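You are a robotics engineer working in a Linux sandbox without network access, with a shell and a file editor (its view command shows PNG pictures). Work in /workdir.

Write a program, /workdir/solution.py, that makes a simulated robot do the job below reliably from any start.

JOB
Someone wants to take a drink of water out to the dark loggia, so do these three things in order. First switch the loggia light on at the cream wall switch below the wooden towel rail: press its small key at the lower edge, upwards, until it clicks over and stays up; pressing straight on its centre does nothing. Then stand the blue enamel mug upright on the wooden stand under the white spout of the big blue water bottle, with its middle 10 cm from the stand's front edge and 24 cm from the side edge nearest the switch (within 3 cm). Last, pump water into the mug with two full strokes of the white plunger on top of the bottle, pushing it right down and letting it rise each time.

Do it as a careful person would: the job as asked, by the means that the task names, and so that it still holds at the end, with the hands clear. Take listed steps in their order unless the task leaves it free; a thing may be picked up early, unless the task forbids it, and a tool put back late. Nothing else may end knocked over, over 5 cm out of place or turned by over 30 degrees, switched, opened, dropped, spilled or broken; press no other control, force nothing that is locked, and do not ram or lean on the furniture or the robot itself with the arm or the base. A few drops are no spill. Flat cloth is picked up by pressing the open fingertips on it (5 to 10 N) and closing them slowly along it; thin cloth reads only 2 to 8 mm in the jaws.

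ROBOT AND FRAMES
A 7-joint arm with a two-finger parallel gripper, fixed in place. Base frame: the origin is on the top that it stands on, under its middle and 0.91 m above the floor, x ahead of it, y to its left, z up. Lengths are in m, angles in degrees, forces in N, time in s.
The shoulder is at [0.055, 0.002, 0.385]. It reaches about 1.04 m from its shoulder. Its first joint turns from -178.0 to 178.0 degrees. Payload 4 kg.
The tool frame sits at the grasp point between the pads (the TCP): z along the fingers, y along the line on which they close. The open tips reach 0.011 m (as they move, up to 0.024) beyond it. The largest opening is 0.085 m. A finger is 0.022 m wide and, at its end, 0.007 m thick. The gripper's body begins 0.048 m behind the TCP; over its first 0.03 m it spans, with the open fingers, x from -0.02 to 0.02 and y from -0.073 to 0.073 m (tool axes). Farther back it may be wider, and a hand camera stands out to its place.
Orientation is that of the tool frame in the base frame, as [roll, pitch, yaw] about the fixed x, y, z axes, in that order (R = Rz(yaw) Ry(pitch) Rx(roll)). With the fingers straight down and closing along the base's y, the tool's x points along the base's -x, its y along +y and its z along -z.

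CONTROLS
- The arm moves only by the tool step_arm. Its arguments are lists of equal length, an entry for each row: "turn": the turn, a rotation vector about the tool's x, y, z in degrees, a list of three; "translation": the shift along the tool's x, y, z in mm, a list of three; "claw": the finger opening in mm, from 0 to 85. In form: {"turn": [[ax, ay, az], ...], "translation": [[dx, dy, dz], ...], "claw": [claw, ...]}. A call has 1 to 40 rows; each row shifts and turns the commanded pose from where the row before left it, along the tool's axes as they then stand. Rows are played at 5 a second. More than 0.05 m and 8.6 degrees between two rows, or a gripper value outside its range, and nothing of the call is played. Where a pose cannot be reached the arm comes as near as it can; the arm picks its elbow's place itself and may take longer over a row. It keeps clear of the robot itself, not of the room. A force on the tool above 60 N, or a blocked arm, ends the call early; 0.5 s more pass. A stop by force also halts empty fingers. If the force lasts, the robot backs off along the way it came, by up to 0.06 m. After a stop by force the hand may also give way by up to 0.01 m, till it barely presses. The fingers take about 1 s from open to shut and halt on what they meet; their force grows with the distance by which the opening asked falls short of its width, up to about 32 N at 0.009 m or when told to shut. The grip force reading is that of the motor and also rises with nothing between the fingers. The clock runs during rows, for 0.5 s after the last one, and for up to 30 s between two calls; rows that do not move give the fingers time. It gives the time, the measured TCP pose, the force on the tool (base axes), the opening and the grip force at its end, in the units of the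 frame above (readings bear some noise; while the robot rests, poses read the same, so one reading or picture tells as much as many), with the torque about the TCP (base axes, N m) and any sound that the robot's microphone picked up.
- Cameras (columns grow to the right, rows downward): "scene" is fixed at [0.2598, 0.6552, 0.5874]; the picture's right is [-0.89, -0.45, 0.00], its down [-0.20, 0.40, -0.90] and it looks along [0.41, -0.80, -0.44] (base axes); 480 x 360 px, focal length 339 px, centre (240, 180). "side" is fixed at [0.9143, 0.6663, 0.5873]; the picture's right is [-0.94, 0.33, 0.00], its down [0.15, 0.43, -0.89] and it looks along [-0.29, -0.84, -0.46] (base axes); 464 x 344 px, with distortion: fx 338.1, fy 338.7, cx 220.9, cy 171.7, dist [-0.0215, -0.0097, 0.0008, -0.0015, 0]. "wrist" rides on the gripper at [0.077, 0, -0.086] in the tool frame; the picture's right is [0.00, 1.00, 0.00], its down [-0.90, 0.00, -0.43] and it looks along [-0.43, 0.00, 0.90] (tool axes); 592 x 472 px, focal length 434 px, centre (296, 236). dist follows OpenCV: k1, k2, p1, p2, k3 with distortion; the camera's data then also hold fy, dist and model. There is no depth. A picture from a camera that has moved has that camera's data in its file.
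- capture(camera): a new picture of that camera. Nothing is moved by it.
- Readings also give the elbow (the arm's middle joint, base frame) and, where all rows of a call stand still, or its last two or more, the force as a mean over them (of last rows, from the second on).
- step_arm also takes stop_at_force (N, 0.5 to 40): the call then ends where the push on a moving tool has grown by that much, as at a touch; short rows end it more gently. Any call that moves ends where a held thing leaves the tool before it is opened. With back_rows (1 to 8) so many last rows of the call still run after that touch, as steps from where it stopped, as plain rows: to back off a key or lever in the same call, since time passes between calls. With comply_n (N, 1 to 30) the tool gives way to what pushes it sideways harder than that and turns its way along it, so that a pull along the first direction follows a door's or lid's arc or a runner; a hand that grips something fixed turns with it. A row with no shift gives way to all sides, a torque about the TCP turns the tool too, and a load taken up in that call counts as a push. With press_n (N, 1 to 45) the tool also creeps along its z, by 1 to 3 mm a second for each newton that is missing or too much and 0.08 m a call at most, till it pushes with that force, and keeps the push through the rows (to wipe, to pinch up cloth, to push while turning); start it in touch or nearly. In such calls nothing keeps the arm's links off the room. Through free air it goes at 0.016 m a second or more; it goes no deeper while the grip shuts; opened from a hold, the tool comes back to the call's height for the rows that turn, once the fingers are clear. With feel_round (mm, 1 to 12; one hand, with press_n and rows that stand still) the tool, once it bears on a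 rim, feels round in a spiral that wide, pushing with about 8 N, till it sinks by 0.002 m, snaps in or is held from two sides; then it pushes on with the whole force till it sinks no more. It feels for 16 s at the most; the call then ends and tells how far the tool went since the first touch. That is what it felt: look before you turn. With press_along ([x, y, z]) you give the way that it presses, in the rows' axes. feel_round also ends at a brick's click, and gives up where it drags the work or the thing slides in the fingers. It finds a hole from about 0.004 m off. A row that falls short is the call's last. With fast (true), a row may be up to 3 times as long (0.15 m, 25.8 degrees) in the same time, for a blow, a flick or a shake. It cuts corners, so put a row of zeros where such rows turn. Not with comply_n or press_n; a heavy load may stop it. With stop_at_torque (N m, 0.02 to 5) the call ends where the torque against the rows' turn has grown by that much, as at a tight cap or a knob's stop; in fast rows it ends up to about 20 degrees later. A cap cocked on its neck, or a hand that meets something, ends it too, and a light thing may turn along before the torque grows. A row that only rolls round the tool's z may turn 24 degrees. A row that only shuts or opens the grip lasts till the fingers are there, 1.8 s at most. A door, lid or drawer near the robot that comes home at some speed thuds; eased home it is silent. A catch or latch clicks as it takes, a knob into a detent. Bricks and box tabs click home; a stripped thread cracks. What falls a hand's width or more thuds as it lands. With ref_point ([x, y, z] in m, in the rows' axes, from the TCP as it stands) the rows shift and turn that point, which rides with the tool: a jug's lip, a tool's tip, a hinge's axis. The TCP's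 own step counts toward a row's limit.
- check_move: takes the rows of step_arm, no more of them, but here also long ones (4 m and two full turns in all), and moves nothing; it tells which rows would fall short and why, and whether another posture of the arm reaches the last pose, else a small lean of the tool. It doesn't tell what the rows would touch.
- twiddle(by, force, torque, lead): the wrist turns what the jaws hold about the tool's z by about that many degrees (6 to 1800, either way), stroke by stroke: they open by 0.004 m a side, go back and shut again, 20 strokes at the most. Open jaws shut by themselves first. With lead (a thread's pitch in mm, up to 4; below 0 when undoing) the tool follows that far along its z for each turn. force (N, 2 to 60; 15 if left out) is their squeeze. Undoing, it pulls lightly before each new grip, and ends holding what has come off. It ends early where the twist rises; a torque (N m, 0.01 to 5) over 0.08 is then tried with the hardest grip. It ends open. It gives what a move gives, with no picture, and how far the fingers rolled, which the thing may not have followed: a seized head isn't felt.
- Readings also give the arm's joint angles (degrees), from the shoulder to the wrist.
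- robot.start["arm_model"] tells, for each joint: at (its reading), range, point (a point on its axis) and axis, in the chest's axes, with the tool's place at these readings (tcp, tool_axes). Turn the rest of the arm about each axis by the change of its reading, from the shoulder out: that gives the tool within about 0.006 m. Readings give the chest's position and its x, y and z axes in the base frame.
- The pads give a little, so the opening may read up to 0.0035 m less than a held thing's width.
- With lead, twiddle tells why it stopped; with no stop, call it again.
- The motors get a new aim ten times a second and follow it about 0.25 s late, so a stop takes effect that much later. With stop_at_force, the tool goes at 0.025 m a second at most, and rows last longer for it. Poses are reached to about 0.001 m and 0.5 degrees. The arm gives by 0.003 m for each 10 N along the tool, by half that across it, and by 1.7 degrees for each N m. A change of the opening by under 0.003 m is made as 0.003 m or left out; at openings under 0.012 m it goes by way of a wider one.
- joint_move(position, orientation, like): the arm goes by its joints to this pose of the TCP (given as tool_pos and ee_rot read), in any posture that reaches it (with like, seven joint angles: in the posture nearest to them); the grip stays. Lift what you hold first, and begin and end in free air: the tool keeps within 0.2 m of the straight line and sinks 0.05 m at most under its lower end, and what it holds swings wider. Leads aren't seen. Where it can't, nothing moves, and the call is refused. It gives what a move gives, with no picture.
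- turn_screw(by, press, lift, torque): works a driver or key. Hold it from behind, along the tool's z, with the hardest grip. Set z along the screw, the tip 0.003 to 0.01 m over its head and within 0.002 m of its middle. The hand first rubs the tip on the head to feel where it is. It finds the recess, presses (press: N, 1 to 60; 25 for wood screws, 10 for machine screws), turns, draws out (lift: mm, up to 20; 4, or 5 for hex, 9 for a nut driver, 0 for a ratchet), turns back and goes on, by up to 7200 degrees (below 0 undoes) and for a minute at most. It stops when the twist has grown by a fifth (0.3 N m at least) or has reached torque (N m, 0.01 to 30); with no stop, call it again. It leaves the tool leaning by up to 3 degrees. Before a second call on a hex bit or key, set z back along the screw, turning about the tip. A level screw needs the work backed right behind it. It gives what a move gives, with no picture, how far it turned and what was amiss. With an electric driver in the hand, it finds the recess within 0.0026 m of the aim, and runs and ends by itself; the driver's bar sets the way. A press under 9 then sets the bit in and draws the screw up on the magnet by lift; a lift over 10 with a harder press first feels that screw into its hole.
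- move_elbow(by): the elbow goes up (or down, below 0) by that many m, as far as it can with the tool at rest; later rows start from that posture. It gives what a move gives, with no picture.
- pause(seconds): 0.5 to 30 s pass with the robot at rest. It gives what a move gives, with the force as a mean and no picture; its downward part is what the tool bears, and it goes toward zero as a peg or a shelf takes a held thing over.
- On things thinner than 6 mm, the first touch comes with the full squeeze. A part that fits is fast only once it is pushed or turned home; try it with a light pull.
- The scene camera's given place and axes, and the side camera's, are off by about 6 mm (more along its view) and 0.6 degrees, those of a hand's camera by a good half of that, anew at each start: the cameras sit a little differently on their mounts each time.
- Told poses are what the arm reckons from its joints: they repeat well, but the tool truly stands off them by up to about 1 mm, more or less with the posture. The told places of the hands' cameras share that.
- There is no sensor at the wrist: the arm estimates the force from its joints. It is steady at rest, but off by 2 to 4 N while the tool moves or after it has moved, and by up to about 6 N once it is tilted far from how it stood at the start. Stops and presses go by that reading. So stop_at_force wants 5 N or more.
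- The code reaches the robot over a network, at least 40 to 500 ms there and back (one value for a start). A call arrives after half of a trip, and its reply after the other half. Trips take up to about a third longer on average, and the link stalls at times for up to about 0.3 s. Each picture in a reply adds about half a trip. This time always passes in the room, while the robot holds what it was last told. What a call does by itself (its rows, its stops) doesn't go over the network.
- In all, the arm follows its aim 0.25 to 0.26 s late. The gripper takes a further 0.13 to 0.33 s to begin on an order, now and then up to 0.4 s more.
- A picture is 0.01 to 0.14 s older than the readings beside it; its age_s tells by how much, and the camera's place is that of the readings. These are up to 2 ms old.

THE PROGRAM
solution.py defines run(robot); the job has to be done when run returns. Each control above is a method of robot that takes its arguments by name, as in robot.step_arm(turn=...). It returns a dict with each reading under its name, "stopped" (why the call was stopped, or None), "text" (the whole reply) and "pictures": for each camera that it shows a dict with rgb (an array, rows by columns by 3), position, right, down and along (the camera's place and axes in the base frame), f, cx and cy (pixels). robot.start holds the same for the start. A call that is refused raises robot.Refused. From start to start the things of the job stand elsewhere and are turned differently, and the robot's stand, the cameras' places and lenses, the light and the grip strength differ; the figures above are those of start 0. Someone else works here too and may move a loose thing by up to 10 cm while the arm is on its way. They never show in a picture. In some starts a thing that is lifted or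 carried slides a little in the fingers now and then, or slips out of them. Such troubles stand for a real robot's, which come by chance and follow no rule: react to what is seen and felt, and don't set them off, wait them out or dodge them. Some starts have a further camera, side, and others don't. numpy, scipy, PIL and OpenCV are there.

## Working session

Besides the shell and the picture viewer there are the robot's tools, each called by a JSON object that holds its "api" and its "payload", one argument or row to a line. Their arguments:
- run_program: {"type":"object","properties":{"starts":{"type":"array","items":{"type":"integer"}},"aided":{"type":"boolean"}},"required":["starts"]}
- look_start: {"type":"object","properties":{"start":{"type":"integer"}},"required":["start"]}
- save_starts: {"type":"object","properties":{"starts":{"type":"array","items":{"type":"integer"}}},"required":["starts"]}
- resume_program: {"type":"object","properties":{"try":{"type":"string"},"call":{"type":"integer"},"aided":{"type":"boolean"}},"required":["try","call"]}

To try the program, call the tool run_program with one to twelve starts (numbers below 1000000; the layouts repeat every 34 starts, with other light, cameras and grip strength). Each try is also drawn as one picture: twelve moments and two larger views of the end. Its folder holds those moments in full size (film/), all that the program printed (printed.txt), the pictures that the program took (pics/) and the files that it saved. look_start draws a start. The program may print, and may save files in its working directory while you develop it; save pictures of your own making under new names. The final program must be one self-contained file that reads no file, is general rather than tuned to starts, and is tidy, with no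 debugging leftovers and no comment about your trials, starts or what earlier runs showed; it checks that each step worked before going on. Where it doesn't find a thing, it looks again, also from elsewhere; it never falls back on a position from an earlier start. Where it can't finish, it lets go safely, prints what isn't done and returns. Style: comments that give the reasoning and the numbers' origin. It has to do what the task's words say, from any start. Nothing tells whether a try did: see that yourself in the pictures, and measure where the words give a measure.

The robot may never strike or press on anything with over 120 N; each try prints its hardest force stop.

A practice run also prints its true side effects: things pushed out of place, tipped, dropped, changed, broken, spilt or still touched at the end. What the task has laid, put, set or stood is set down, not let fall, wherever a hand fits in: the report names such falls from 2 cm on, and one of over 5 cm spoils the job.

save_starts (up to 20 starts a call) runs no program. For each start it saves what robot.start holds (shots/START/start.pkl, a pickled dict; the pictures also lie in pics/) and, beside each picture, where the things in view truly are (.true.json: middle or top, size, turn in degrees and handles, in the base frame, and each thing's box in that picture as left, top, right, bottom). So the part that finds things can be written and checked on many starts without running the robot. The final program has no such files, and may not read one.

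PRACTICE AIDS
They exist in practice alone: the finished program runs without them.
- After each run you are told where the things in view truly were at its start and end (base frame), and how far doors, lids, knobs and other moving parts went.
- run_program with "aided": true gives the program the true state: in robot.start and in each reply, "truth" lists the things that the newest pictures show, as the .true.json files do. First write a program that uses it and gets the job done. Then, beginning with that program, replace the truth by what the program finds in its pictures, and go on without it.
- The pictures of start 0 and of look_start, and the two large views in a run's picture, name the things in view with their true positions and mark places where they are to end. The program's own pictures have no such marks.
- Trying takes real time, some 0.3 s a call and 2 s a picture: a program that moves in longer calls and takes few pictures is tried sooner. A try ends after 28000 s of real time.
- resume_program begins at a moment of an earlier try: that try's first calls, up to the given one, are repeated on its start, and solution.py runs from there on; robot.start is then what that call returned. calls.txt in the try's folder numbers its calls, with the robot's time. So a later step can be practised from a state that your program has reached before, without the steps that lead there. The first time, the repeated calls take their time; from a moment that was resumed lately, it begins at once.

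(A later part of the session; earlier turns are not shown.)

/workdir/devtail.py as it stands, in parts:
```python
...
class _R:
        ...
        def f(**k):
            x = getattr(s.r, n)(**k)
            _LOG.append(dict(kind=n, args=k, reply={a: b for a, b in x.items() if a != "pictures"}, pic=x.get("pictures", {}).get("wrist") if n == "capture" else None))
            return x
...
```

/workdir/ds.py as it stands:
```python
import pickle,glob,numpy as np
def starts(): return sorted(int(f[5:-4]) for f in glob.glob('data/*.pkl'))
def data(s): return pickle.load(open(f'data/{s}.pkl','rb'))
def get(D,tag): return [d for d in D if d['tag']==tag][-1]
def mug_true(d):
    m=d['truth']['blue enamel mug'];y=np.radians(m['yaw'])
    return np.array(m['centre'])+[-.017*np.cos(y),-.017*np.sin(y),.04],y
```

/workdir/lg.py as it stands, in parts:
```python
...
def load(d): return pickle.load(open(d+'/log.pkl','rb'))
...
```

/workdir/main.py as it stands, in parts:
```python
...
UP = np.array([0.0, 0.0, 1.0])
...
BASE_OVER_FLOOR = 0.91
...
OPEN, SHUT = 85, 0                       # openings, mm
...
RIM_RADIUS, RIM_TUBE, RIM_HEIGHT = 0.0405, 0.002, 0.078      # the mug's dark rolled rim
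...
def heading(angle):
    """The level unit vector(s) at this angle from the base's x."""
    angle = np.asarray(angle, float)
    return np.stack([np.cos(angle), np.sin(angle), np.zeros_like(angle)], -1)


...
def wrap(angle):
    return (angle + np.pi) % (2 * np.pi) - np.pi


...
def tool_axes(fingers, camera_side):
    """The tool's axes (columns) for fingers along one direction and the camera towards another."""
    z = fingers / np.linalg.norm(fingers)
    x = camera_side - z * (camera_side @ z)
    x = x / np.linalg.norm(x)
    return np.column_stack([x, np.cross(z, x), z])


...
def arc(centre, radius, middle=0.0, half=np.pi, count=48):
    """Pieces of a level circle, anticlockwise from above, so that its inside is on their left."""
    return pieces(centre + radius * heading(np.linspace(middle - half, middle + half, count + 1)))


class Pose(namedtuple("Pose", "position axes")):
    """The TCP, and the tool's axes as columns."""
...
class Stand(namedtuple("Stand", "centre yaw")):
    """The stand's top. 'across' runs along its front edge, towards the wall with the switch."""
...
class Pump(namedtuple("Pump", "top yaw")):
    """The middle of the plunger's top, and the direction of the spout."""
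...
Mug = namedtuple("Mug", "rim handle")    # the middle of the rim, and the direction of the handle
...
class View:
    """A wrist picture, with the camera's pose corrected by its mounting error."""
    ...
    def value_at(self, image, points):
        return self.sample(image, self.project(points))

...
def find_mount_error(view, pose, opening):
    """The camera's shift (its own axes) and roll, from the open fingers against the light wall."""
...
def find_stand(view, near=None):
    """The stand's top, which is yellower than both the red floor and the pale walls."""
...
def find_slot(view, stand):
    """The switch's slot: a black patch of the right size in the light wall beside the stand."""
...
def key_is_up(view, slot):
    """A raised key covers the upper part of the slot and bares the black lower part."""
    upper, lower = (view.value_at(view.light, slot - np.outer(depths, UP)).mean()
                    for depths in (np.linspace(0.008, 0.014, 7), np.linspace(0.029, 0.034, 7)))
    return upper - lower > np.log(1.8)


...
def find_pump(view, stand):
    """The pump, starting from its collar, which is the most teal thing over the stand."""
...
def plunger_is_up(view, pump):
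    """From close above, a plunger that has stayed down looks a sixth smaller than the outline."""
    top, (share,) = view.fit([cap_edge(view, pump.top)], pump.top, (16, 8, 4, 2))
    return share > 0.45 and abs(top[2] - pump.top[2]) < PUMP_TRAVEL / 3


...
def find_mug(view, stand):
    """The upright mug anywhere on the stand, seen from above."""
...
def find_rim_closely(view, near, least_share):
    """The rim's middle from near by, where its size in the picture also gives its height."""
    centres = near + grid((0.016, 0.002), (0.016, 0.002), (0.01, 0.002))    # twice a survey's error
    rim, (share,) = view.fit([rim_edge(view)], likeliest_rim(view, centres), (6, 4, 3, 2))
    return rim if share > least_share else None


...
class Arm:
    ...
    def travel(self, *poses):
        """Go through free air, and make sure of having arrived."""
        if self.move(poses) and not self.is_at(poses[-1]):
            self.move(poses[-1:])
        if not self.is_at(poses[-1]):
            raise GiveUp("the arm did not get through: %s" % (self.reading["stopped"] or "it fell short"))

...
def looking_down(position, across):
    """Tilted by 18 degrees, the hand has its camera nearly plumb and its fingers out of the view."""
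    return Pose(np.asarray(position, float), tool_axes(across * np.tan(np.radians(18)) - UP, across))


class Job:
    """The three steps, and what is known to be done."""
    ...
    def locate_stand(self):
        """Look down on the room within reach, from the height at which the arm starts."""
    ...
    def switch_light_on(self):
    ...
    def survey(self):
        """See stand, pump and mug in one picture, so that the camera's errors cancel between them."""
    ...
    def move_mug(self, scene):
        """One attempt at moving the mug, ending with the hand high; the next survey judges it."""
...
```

View /workdir/runs/011_start160/film.png

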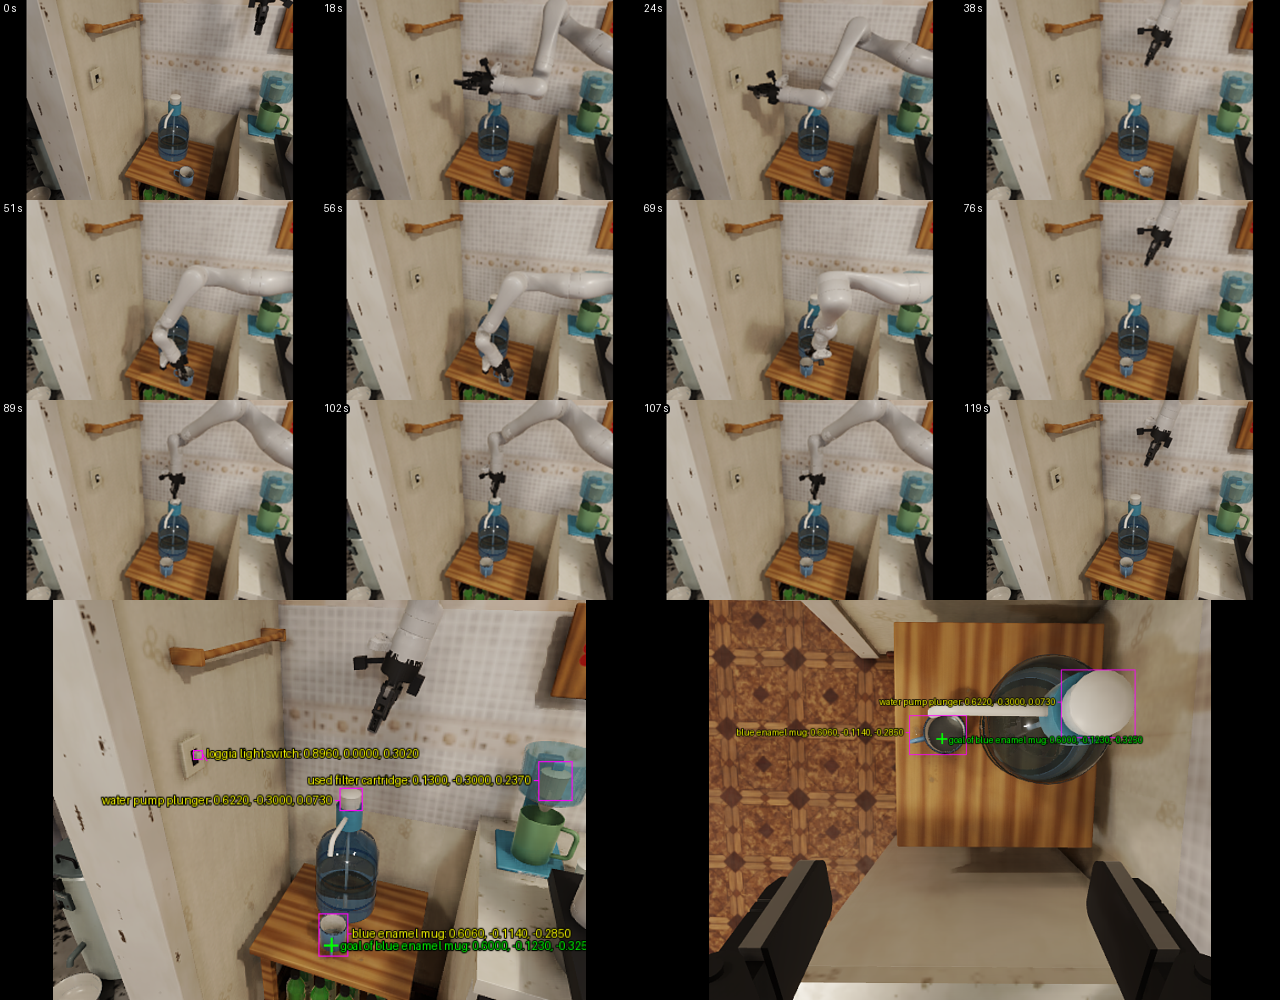

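```bash
cd /workdir && cat > t10.py <<'E'
import pickle,glob,numpy as np,cv2,sys,collections
import main as M
from main import *
from multiprocessing import Pool
from scipy.spatial.transform import Rotation as R
def aug(p,rng,k):
    I=p['rgb'].astype(np.float32)
    g=np.exp(rng.uniform(-.5,.35)*k)*np.exp(rng.uniform(-.1,.1,3)*k)
    sg=rng.uniform(.01,1.0)*k+.01
    I=cv2.GaussianBlur(I,(0,0),sg)*g+rng.normal(0,rng.uniform(0,4)*k,I.shape)
    q=dict(p);q['rgb']=np.clip(I,0,255).astype(np.uint8);return q,(g.round(2).tolist(),round(sg,1))
def one(f):
    L=pickle.load(open(f,'rb'));rng=np.random.default_rng(abs(hash(f))%2**32);out=[];err=np.zeros(4);k=0;stand=None;inner=[];n=0
    for i,e in enumerate(L):
        K=e['kind']
        if K=='capture': pic,desc=aug(e['pic'],rng,float(sys.argv[1]));raw=e['pic']
        elif 'reply' in e: rd=e['reply']
        if 'result' not in e: continue
        r=e['result']
        if K=='plan_move':k=0;continue
        v=View(pic,err);ok=None
        if K=='find_mount_error':
            x=find_mount_error(View(pic,np.zeros(4)),Pose(np.array(rd['tool_pos']),R.from_euler('xyz',rd['ee_rot'],degrees=True).as_matrix()),rd['gripper_width']);ok=x is not None and np.linalg.norm((x-r)[:3])<.002;err=r
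        if K=='find_stand':
            x=find_stand(v,stand);stand=Stand(*r);ok=x is not None and np.linalg.norm(x.goal-stand.goal)<.005
        if K=='find_slot':
            x=find_slot(v,stand);slot=r;n+=1;ok=x is not None and np.linalg.norm(x-r)<(.015 if n==1 else .003)
        if K=='key_is_up': x=key_is_up(v,slot);ok=x==r
        if K=='find_pump':
            x=find_pump(v,stand);pump=Pump(*r);ok=x is not None and np.linalg.norm(x.outlet-pump.outlet)<.003
        if K=='plunger_is_up': x=plunger_is_up(v,pump);ok=x==r
        if K=='find_mug' and r is not None:
            x=find_mug(v,stand);mug=Mug(*r);rim=mug.rim;ok=x is not None and np.linalg.norm(x.rim-mug.rim)<.003 and abs(wrap(x.handle-mug.handle))<.15
            w=View(raw,err);inner.append(np.sort(w.value_at(w.wood,arc(mug.rim,.7*RIM_RADIUS,count=8)[:,0]))[-2])
        if K=='find_rim_closely' and r is not None:
            K+=str(k);x=find_rim_closely(v,rim,(.55,.4,.4,.2)[k]);ok=x is not None and np.linalg.norm(x-(r if k==0 else rim))<.006
            if k==0:rim=r
            k+=1
        if ok is not None: out.append((K,ok,f[-7:-4],x is None,desc))
    return out,max(inner)
if __name__=='__main__':
    Rr=Pool(2).map(one,sorted(glob.glob(sys.argv[2])));C=collections.Counter();print('inner wood',np.round(sorted(r[1] for r in Rr),3)[-8:])
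    for o,_ in Rr:
        for K,ok,*rest in o:
            C[K,ok]+=1
            if not ok:print(K,*rest)
    print({k[0]:C[k[0],True] for k in C})
E
time python t10.py 1 'logs/01*' 2>&1 | tail -50
```

```text
inner wood [0.055 0.056 0.056 0.057 0.057 0.065 0.066 0.066]
find_mug 137 True ([0.74, 0.73, 0.73], 0.6)
find_rim_closely0 141 False ([0.63, 0.66, 0.69], 0.7)
find_rim_closely1 142 False ([0.91, 0.82, 0.83], 0.9)
find_mug 142 True ([1.26, 1.18, 1.43], 0.8)
find_mug 143 True ([0.86, 0.75, 0.73], 1.0)
find_mug 144 True ([0.88, 0.81, 0.73], 0.5)
find_mug 145 True ([0.8, 0.92, 0.84], 0.8)
find_mug 150 True ([0.9, 0.99, 0.9], 0.8)
find_rim_closely0 157 False ([0.96, 0.83, 0.83], 1.0)
{'find_stand': 104, 'find_mount_error': 48, 'find_slot': 48, 'key_is_up': 48, 'find_pump': 80, 'find_mug': 146, 'find_rim_closely0': 30, 'find_rim_closely1': 29, 'find_rim_closely2': 29, 'find_rim_closely3': 24, 'plunger_is_up': 72}
real	1m14.174s
user	2m8.798s
sys	0m10.713s
```

```bash
cd /workdir && cat > views_tail.py <<'E'


import pickle as _pk
def run(robot):
    job = Job(robot); arm = job.arm; D = []
    def c(tag):
        r = robot.capture(camera="wrist")
        D.append(dict(tag=tag, pic=r["pictures"]["wrist"], truth={t["name"]: t for t in r["truth"]}, reading={k: v for k, v in arm.reading.items() if k != "pictures"}, err=arm.mount_error))
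    def views(name):
        st = job.stand; arm.opening = OPEN
        for k, (a, f, u, pf) in enumerate(((-.07, -.04, .70, -.04), (-.07, .12, .70, -.08), (-.07, .08, .70, -.08), (-.15, .12, .70, -.08), (.03, .12, .70, -.08), (-.07, .2, .65, -.08))):
            p = st.goal + a * st.across + f * st.front + u * UP
            arm.travel(Pose(p, tool_axes(st.goal + .16 * st.across + pf * st.front - p, st.across))); c(f"{name}{k}")
    try:
        job.locate_stand()
        for k, (x, y) in enumerate(((0.45, -0.22), (0.45, 0.05), (0.50, 0.25))):
            arm.travel(looking_down((x, y, .44), heading(0.))); c(f"over{k}")
        st = job.stand
        for k, (aside, over_floor) in enumerate(((0.0, 1.23), (-0.15, 1.26), (0.15, 1.26), (0.0, 1.40))):
            position = st.corner - 0.14 * st.across + aside * st.front; position[2] = over_floor - BASE_OVER_FLOOR
            arm.travel(Pose(position, tool_axes(st.across, UP))); c(f"far{k}")
        job.switch_light_on(); views("before")
        job.move_mug(job.survey()); views("after")
    finally:
        _pk.dump(D, open("views.pkl", "wb"))
E
cat main.py views_tail.py > solution.py
```

```text
(no output)
```

{"api": "run_program", "payload": {
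  "starts": [170,172,179,182,186,187],
  "aided": true
}}

```text
start 170: the program ran to its end; ended at 107 s after 72 calls; force stops 0; side effects: none; picture: runs/012_start170/film.png
truly, at the start (base frame, m): loggia light switch middle [0.946, 0.0, 0.288], slid to -0.0 (shut 0.0, open 0.014); blue enamel mug middle [0.513, -0.1, -0.285], turned 0.0 degrees; water pump cup spot top [0.65, -0.123, -0.325], turned 0.0 degrees; water pump plunger middle [0.636, -0.3, 0.073], slid to -0.0 (shut 0.0, open 0.03)
truly, at the end (base frame, m): loggia light switch middle [0.946, 0.0, 0.302], slid to 0.014 (shut 0.0, open 0.014); blue enamel mug middle [0.655, -0.117, -0.285], turned 0.0 degrees; water pump cup spot top [0.65, -0.123, -0.325], turned 0.0 degrees; water pump plunger middle [0.636, -0.3, 0.073], slid to -0.0 (shut 0.0, open 0.03)
truly, parts that move: loggia light switch slides from 0 (shut) to 14 (open) mm: -0 at the start, -0 to 14 on the way, 14 at the end; water pump plunger slides from 0 (shut) to 30 (open) mm: -0 at the start, -0 to -0 on the way, -0 at the end

start 172: the program crashed; ended at 28 s after 14 calls; force stops 0; side effects: none; picture: runs/012_start172/film.png
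truly, at the start (base frame, m): loggia light switch middle [0.897, 0.05, 0.288], slid to -0.0 (shut 0.0, open 0.014); blue enamel mug middle [0.51, -0.05, -0.285], turned 0.0 degrees; water pump cup spot top [0.6, -0.073, -0.325], turned 0.0 degrees; water pump plunger middle [0.633, -0.25, 0.073], slid to -0.0 (shut 0.0, open 0.03)
truly, at the end (base frame, m): loggia light switch middle [0.897, 0.05, 0.288], slid to -0.0 (shut 0.0, open 0.014); blue enamel mug middle [0.51, -0.05, -0.285], turned 0.0 degrees; water pump cup spot top [0.6, -0.073, -0.325], turned 0.0 degrees; water pump plunger middle [0.633, -0.25, 0.073], slid to -0.0 (shut 0.0, open 0.03)
truly, parts that move: loggia light switch slides from 0 (shut) to 14 (open) mm: -0 at the start, -0 to -0 on the way, -0 at the end; water pump plunger slides from 0 (shut) to 30 (open) mm: -0 at the start, -0 to -0 on the way, -0 at the end
Traceback (most recent call last):
  File "solution.py", line 853, in run
    arm.travel(Pose(position, tool_axes(st.across, UP))); c(f"far{k}")
    ~~~~~~~~~~^^^^^^^^^^^^^^^^^^^^^^^^^^^^^^^^^^^^^^^^^^
  File "solution.py", line 582, in travel
    raise GiveUp("the arm did not get through: %s" % (self.reading["stopped"] or "it fell short"))
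<run_path>.GiveUp: the arm did not get through: it fell short

start 179: the program ran to its end; ended at 114 s after 72 calls; force stops 0; side effects: none; picture: runs/012_start179/film.png
truly, at the start (base frame, m): loggia light switch middle [0.896, 0.0, 0.288], slid to -0.0 (shut 0.0, open 0.014); blue enamel mug middle [0.477, -0.081, -0.285], turned 0.0 degrees; water pump cup spot top [0.6, -0.123, -0.325], turned 0.0 degrees; water pump plunger middle [0.6, -0.281, 0.073], slid to -0.0 (shut 0.0, open 0.03); used filter cartridge middle [0.13, -0.3, 0.237], turned -180.0 degrees; painted bread board middle [0.085, -0.456, 0.554], turned 141.0 degrees
truly, at the end (base frame, m): loggia light switch middle [0.896, 0.0, 0.302], slid to 0.014 (shut 0.0, open 0.014); blue enamel mug middle [0.609, -0.113, -0.285], turned 1.0 degrees; water pump cup spot top [0.6, -0.123, -0.325], turned 0.0 degrees; water pump plunger middle [0.6, -0.281, 0.073], slid to -0.0 (shut 0.0, open 0.03)
truly, parts that move: loggia light switch slides from 0 (shut) to 14 (open) mm: -0 at the start, -0 to 14 on the way, 14 at the end; water pump plunger slides from 0 (shut) to 30 (open) mm: -0 at the start, -0 to -0 on the way, -0 at the end

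start 182: the program crashed; ended at 24 s after 14 calls; force stops 0; side effects: none; picture: runs/012_start182/film.png
truly, at the start (base frame, m): loggia light switch middle [0.846, 0.05, 0.288], slid to -0.0 (shut 0.0, open 0.014); blue enamel mug middle [0.427, -0.069, -0.285], turned 0.0 degrees; water pump cup spot top [0.55, -0.073, -0.325], turned 0.0 degrees; water pump plunger middle [0.55, -0.269, 0.073], slid to -0.0 (shut 0.0, open 0.03)
truly, at the end (base frame, m): loggia light switch middle [0.846, 0.05, 0.288], slid to -0.0 (shut 0.0, open 0.014); blue enamel mug middle [0.427, -0.069, -0.285], turned 0.0 degrees; water pump cup spot top [0.55, -0.073, -0.325], turned 0.0 degrees; water pump plunger middle [0.55, -0.269, 0.073], slid to -0.0 (shut 0.0, open 0.03)
truly, parts that move: loggia light switch slides from 0 (shut) to 14 (open) mm: -0 at the start, -0 to -0 on the way, -0 at the end; water pump plunger slides from 0 (shut) to 30 (open) mm: -0 at the start, -0 to -0 on the way, -0 at the end
Traceback (most recent call last):
  File "solution.py", line 853, in run
    arm.travel(Pose(position, tool_axes(st.across, UP))); c(f"far{k}")
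    ~~~~~~~~~~^^^^^^^^^^^^^^^^^^^^^^^^^^^^^^^^^^^^^^^^^^
  File "solution.py", line 582, in travel
    raise GiveUp("the arm did not get through: %s" % (self.reading["stopped"] or "it fell short"))
<run_path>.GiveUp: the arm did not get through: it fell short

start 186: the program ran to its end; ended at 101 s after 72 calls; force stops 0; side effects: none; picture: runs/012_start186/film.png
truly, at the start (base frame, m): loggia light switch middle [0.846, 0.0, 0.288], slid to -0.0 (shut 0.0, open 0.014); blue enamel mug middle [0.457, -0.1, -0.285], turned 0.0 degrees; water pump cup spot top [0.55, -0.123, -0.325], turned 0.0 degrees; water pump plunger middle [0.58, -0.3, 0.073], slid to -0.0 (shut 0.0, open 0.03)
truly, at the end (base frame, m): loggia light switch middle [0.846, 0.0, 0.302], slid to 0.014 (shut 0.0, open 0.014); blue enamel mug middle [0.56, -0.112, -0.285], turned 100.0 degrees; water pump cup spot top [0.55, -0.123, -0.325], turned 0.0 degrees; water pump plunger middle [0.58, -0.3, 0.073], slid to -0.0 (shut 0.0, open 0.03)
truly, parts that move: loggia light switch slides from 0 (shut) to 14 (open) mm: -0 at the start, -0 to 14 on the way, 14 at the end; water pump plunger slides from 0 (shut) to 30 (open) mm: -0 at the start, -0 to -0 on the way, -0 at the end

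start 187: the program ran to its end; ended at 115 s after 72 calls; force stops 0; side effects: none; picture: runs/012_start187/film.png
truly, at the start (base frame, m): loggia light switch middle [0.946, 0.0, 0.288], slid to -0.0 (shut 0.0, open 0.014); blue enamel mug middle [0.551, -0.1, -0.285], turned 0.0 degrees; water pump cup spot top [0.65, -0.123, -0.325], turned 0.0 degrees; water pump plunger middle [0.674, -0.3, 0.073], slid to -0.0 (shut 0.0, open 0.03); painted bread board middle [0.135, -0.456, 0.554], turned 141.0 degrees; used filter cartridge middle [0.18, -0.3, 0.237], turned -180.0 degrees; drip water filter middle [0.18, -0.316, 0.15], turned -180.0 degrees
truly, at the end (base frame, m): loggia light switch middle [0.946, 0.0, 0.302], slid to 0.014 (shut 0.0, open 0.014); blue enamel mug middle [0.661, -0.115, -0.285], turned 77.0 degrees; water pump cup spot top [0.65, -0.123, -0.325], turned 0.0 degrees; water pump plunger middle [0.674, -0.3, 0.073], slid to -0.0 (shut 0.0, open 0.03)
truly, parts that move: loggia light switch slides from 0 (shut) to 14 (open) mm: -0 at the start, -0 to 14 on the way, 14 at the end; water pump plunger slides from 0 (shut) to 30 (open) mm: -0 at the start, -0 to -0 on the way, -0 at the end
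```

```bash
cd /workdir && mkdir -p views && for d in runs/012_*; do cp $d/views.pkl views/$(basename $d).pkl; done; cat > t11.py <<'E'
import pickle,glob,numpy as np,collections
import main as M
from main import *
from ds import mug_true
np.set_printoptions(precision=1,suppress=True,linewidth=250)
log=[];_f=M.View.fit
def fit(self,*a):
    r=_f(self,*a);log.append(np.round(np.array(r[1])*100));return r
M.View.fit=fit
A=collections.defaultdict(list)
for f in sorted(glob.glob('views/*')):
    D=pickle.load(open(f,'rb'));T={}
    for d in D:T.update(d['truth'])
    g=np.array(T['water pump cup spot']['top']);ST=Stand(g-[0,.115,0],0);gw=g+[-.001,.004,0];pl=np.array(T['water pump plunger']['handles'][0]);o=f[-7:-4]+' '
    for d in D:
        v=View(d['pic'],d['err']);t=d['tag']
        if t.startswith('over'):
            s=find_stand(v);o+=' %s:%s'%(t,s and round(np.linalg.norm(s.goal-gw)*1000))
        elif t.startswith('far'):
            s=find_slot(v,ST);o+=' %s:%s%s'%(t,s is not None,np.round(d['reading']['joint angles']).astype(int).tolist())
        else:
            s=find_stand(v,ST);a=log[-1];p=s and find_pump(v,s);b=log[-1];m=s and find_mug(v,s);c=log[-1]
            if not(s and p and m):print(f,t,'missing',bool(s),bool(p),bool(m),a,b,c);continue
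            mt,y=mug_true(d);e=m.rim-mt+[0,0,.002]
            A[t].append([*a,*b,*c,*((s.goal-gw-e)*1000)[:2],*((p.outlet-pl-[0,.175,0]-e)*1000)[:2],e[2]*1000,np.degrees(wrap(m.handle-y))])
    print(o)
for t,a in A.items(): a=np.array(a);print(t,len(a),'min shares',a[:,:6].min(0),'max err goal,outlet,z,handle',abs(a[:,6:]).max(0))
E
python t11.py
```

```text
views/012_start170.pkl before5 missing True True False [70.] [ 38. 100.  31. 100.] [96.]
views/012_start170.pkl after5 missing True True False [76.] [ 38. 100.  44. 100.] [94.]
170  over0:9 over1:9 over2:744 far0:True[25, 61, 39, 121, -3, -83, -34] far1:True[8, 60, 47, 116, 16, -89, -42] far2:True[46, 56, 38, 118, -21, -67, -24] far3:True[29, 34, 45, 120, 11, -60, -29]
172  over0:3 over1:4 over2:49 far0:True[1, 54, -6, 128, 176, 92, -175]
views/012_start179.pkl before5 missing True True False [72.] [ 31. 100.  44.  90.] [94.]
179  over0:9 over1:11 over2:69 far0:True[31, 65, 47, 130, -5, -91, -42] far1:True[11, 65, 57, 124, 14, -100, -49] far2:True[55, 59, 46, 125, -22, -68, -33] far3:True[39, 35, 57, 128, 13, -66, -35]
182  over0:3 over1:1 over2:46 far0:True[0, 55, -8, 136, 175, 102, -174]
186  over0:8 over1:5 over2:None far0:True[32, 69, 52, 138, -5, -101, -48] far1:True[10, 70, 64, 130, 15, -112, -54] far2:True[59, 60, 50, 135, -22, -75, -40] far3:True[43, 34, 68, 137, 19, -73, -38]
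views/012_start187.pkl before5 missing True True False [66.] [ 38. 100.  38. 100.] [94.]
187  over0:8 over1:8 over2:None far0:True[24, 60, 37, 118, -3, -81, -32] far1:True[6, 59, 44, 113, 16, -86, -40] far2:True[43, 56, 36, 114, -21, -65, -22] far3:True[28, 35, 42, 117, 9, -58, -28]
before0 4 min shares [ 71. 100. 100.  38. 100.  88.] max err goal,outlet,z,handle [0.7 0.7 2.2 3.3 0.7 2. ]
before1 4 min shares [ 71.  75. 100.  44.  95.  96.] max err goal,outlet,z,handle [1.  2.5 2.8 2.8 1.2 6. ]
before2 4 min shares [ 72.  62. 100.  38.  90.  96.] max err goal,outlet,z,handle [1.5 1.9 2.1 2.8 1.1 4. ]
before3 4 min shares [ 78.  31. 100.  50.  95.  96.] max err goal,outlet,z,handle [2.  2.7 2.2 3.5 2.  6. ]
before4 4 min shares [ 69.  31. 100.  44.  95.  90.] max err goal,outlet,z,handle [1.7 2.9 2.6 3.3 2.1 8. ]
after0 4 min shares [ 69. 100. 100.  38. 100.  69.] max err goal,outlet,z,handle [1.6 1.9 1.5 2.  1.3 2. ]
after1 4 min shares [ 72.  81. 100.  50.  95.  92.] max err goal,outlet,z,handle [2.1 2.  2.3 1.7 1.4 7. ]
after2 4 min shares [70. 81. 94. 38. 85. 92.] max err goal,outlet,z,handle [2.1 1.4 2.8 2.4 1.  3. ]
after3 4 min shares [ 75.  44. 100.  50.  95.  90.] max err goal,outlet,z,handle [3.  1.8 2.6 2.8 1.6 7. ]
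after4 4 min shares [ 71.  38. 100.  38.  95.  88.] max err goal,outlet,z,handle [1.7 1.7 3.3 2.4 1.9 7. ]
after5 3 min shares [ 68.  31. 100.  38.  85.  96.] max err goal,outlet,z,handle [1.5 3.4 2.1 2.4 2.5 5. ]
before5 1 min shares [ 66.  38. 100.  31. 100.  96.] max err goal,outlet,z,handle [0.8 0.7 0.9 3.8 1.8 2. ]
```

View /workdir/runs/012_start172/film/11_28s.png

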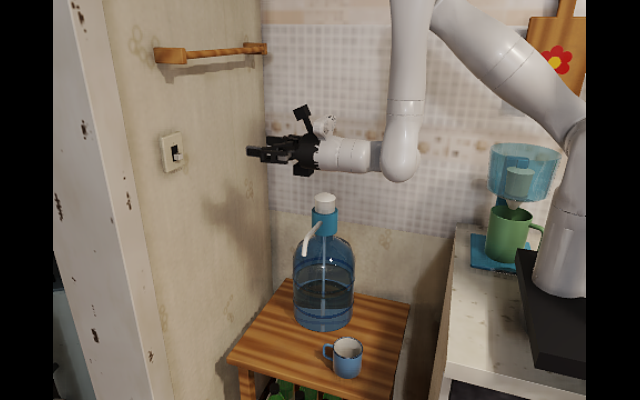

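```bash
cd /workdir && cat > t12.py <<'E'
import pickle,glob,numpy as np,collections,sys
A=collections.defaultdict(list)
for f in sorted(glob.glob(sys.argv[1])):
    L=pickle.load(open(f,'rb'))
    for e in L:
        if 'reply' in e and e['kind']!='capture':
            r=e['reply'];p=r['tool_pos'];level=abs(r['ee_rot'][1])>60
            ph='level' if level else 'low' if p[2]<-.1 else 'high' if p[2]>.3 else 'pump' if p[1]<-.2 else 'gate'
            A[ph].append(r['joint angles'])
for k,a in A.items():print(k,np.min(a,0).round(),np.max(a,0).round())
E
python t12.py 'logs/01*'; cat > t13.py <<'E'
import pickle,glob,numpy as np
import main as M
from main import *
np.set_printoptions(precision=3,suppress=True,linewidth=250)
log=[];_f=M.View.fit
def fit(self,*a):
    r=_f(self,*a);log.append(r);return r
M.View.fit=fit
for f in sorted(glob.glob('views/*')):
    D=pickle.load(open(f,'rb'));T={}
    for d in D:T.update(d['truth'])
    g=np.array(T['water pump cup spot']['top'])
    for d in D:
        if d['tag'] in('over0','over1','over2','far0'):
            v=View(d['pic'],d['err']);s=find_stand(v);x=log[-1][0];print(d['tag'],round(np.linalg.norm(Stand(x[:3],x[3]).goal-g)*1000),round(log[-2][1][0]*100),round(log[-1][1][0]*100),x[2:],end=' | ')
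    print()
E
python t13.py 2>&1 | tail -12
```

```text
high [ -49.  -34.  -89.   85.  -10.  -88. -164.] [127.  47. 108. 110. 126.  93. 156.]
level [ -40.   55.  -50.   78.   -4. -103.   12.] [ -2.  79. -13. 136.  14. -56.  49.]
gate [ -5.  36. -28.  62.  10. -49. -49.] [ 60.  78.  76. 124. 135.  85.  74.]
low [ -7.  83. -19.  44.  13. -43. -46.] [ 42. 115.  54. 112. 127.  64.  48.]
pump [ -34.   51.  -17.   38.   -6.  -88. -123.] [  4.  78.  82.  84. 118.  77.  31.]
over0 13 49 61 [-0.323  0.003] | over1 13 46 52 [-0.323  0.003] | over2 748 28 49 [-0.283 -0.002] | far0 1620 41 44 [-0.239 -0.048] | 
over0 6 64 64 [-0.323 -0.005] | over1 7 51 57 [-0.324  0.003] | over2 53 39 60 [-0.324  0.   ] | far0 1708 20 20 [-0.303  0.022] | 
over0 12 59 62 [-0.318  0.002] | over1 14 46 60 [-0.318  0.001] | over2 73 41 52 [-0.322  0.002] | far0 1854 40 31 [-0.361 -0.009] | 
over0 3 78 75 [-0.327 -0.001] | over1 4 78 80 [-0.326  0.001] | over2 50 48 57 [-0.326  0.002] | far0 1879 42 35 [-0.372  0.003] | 
over0 5 81 82 [-0.329 -0.001] | over1 3 72 82 [-0.324 -0.001] | over2 217 26 40 [-0.326  0.007] | far0 1458 32 26 [-0.182 -0.026] | 
over0 9 52 59 [-0.329 -0.003] | over1 10 51 55 [-0.329 -0.002] | over2 785 30 35 [-0.343 -0.011] | far0 1892 39 54 [-0.362 -0.06 ] | 
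```

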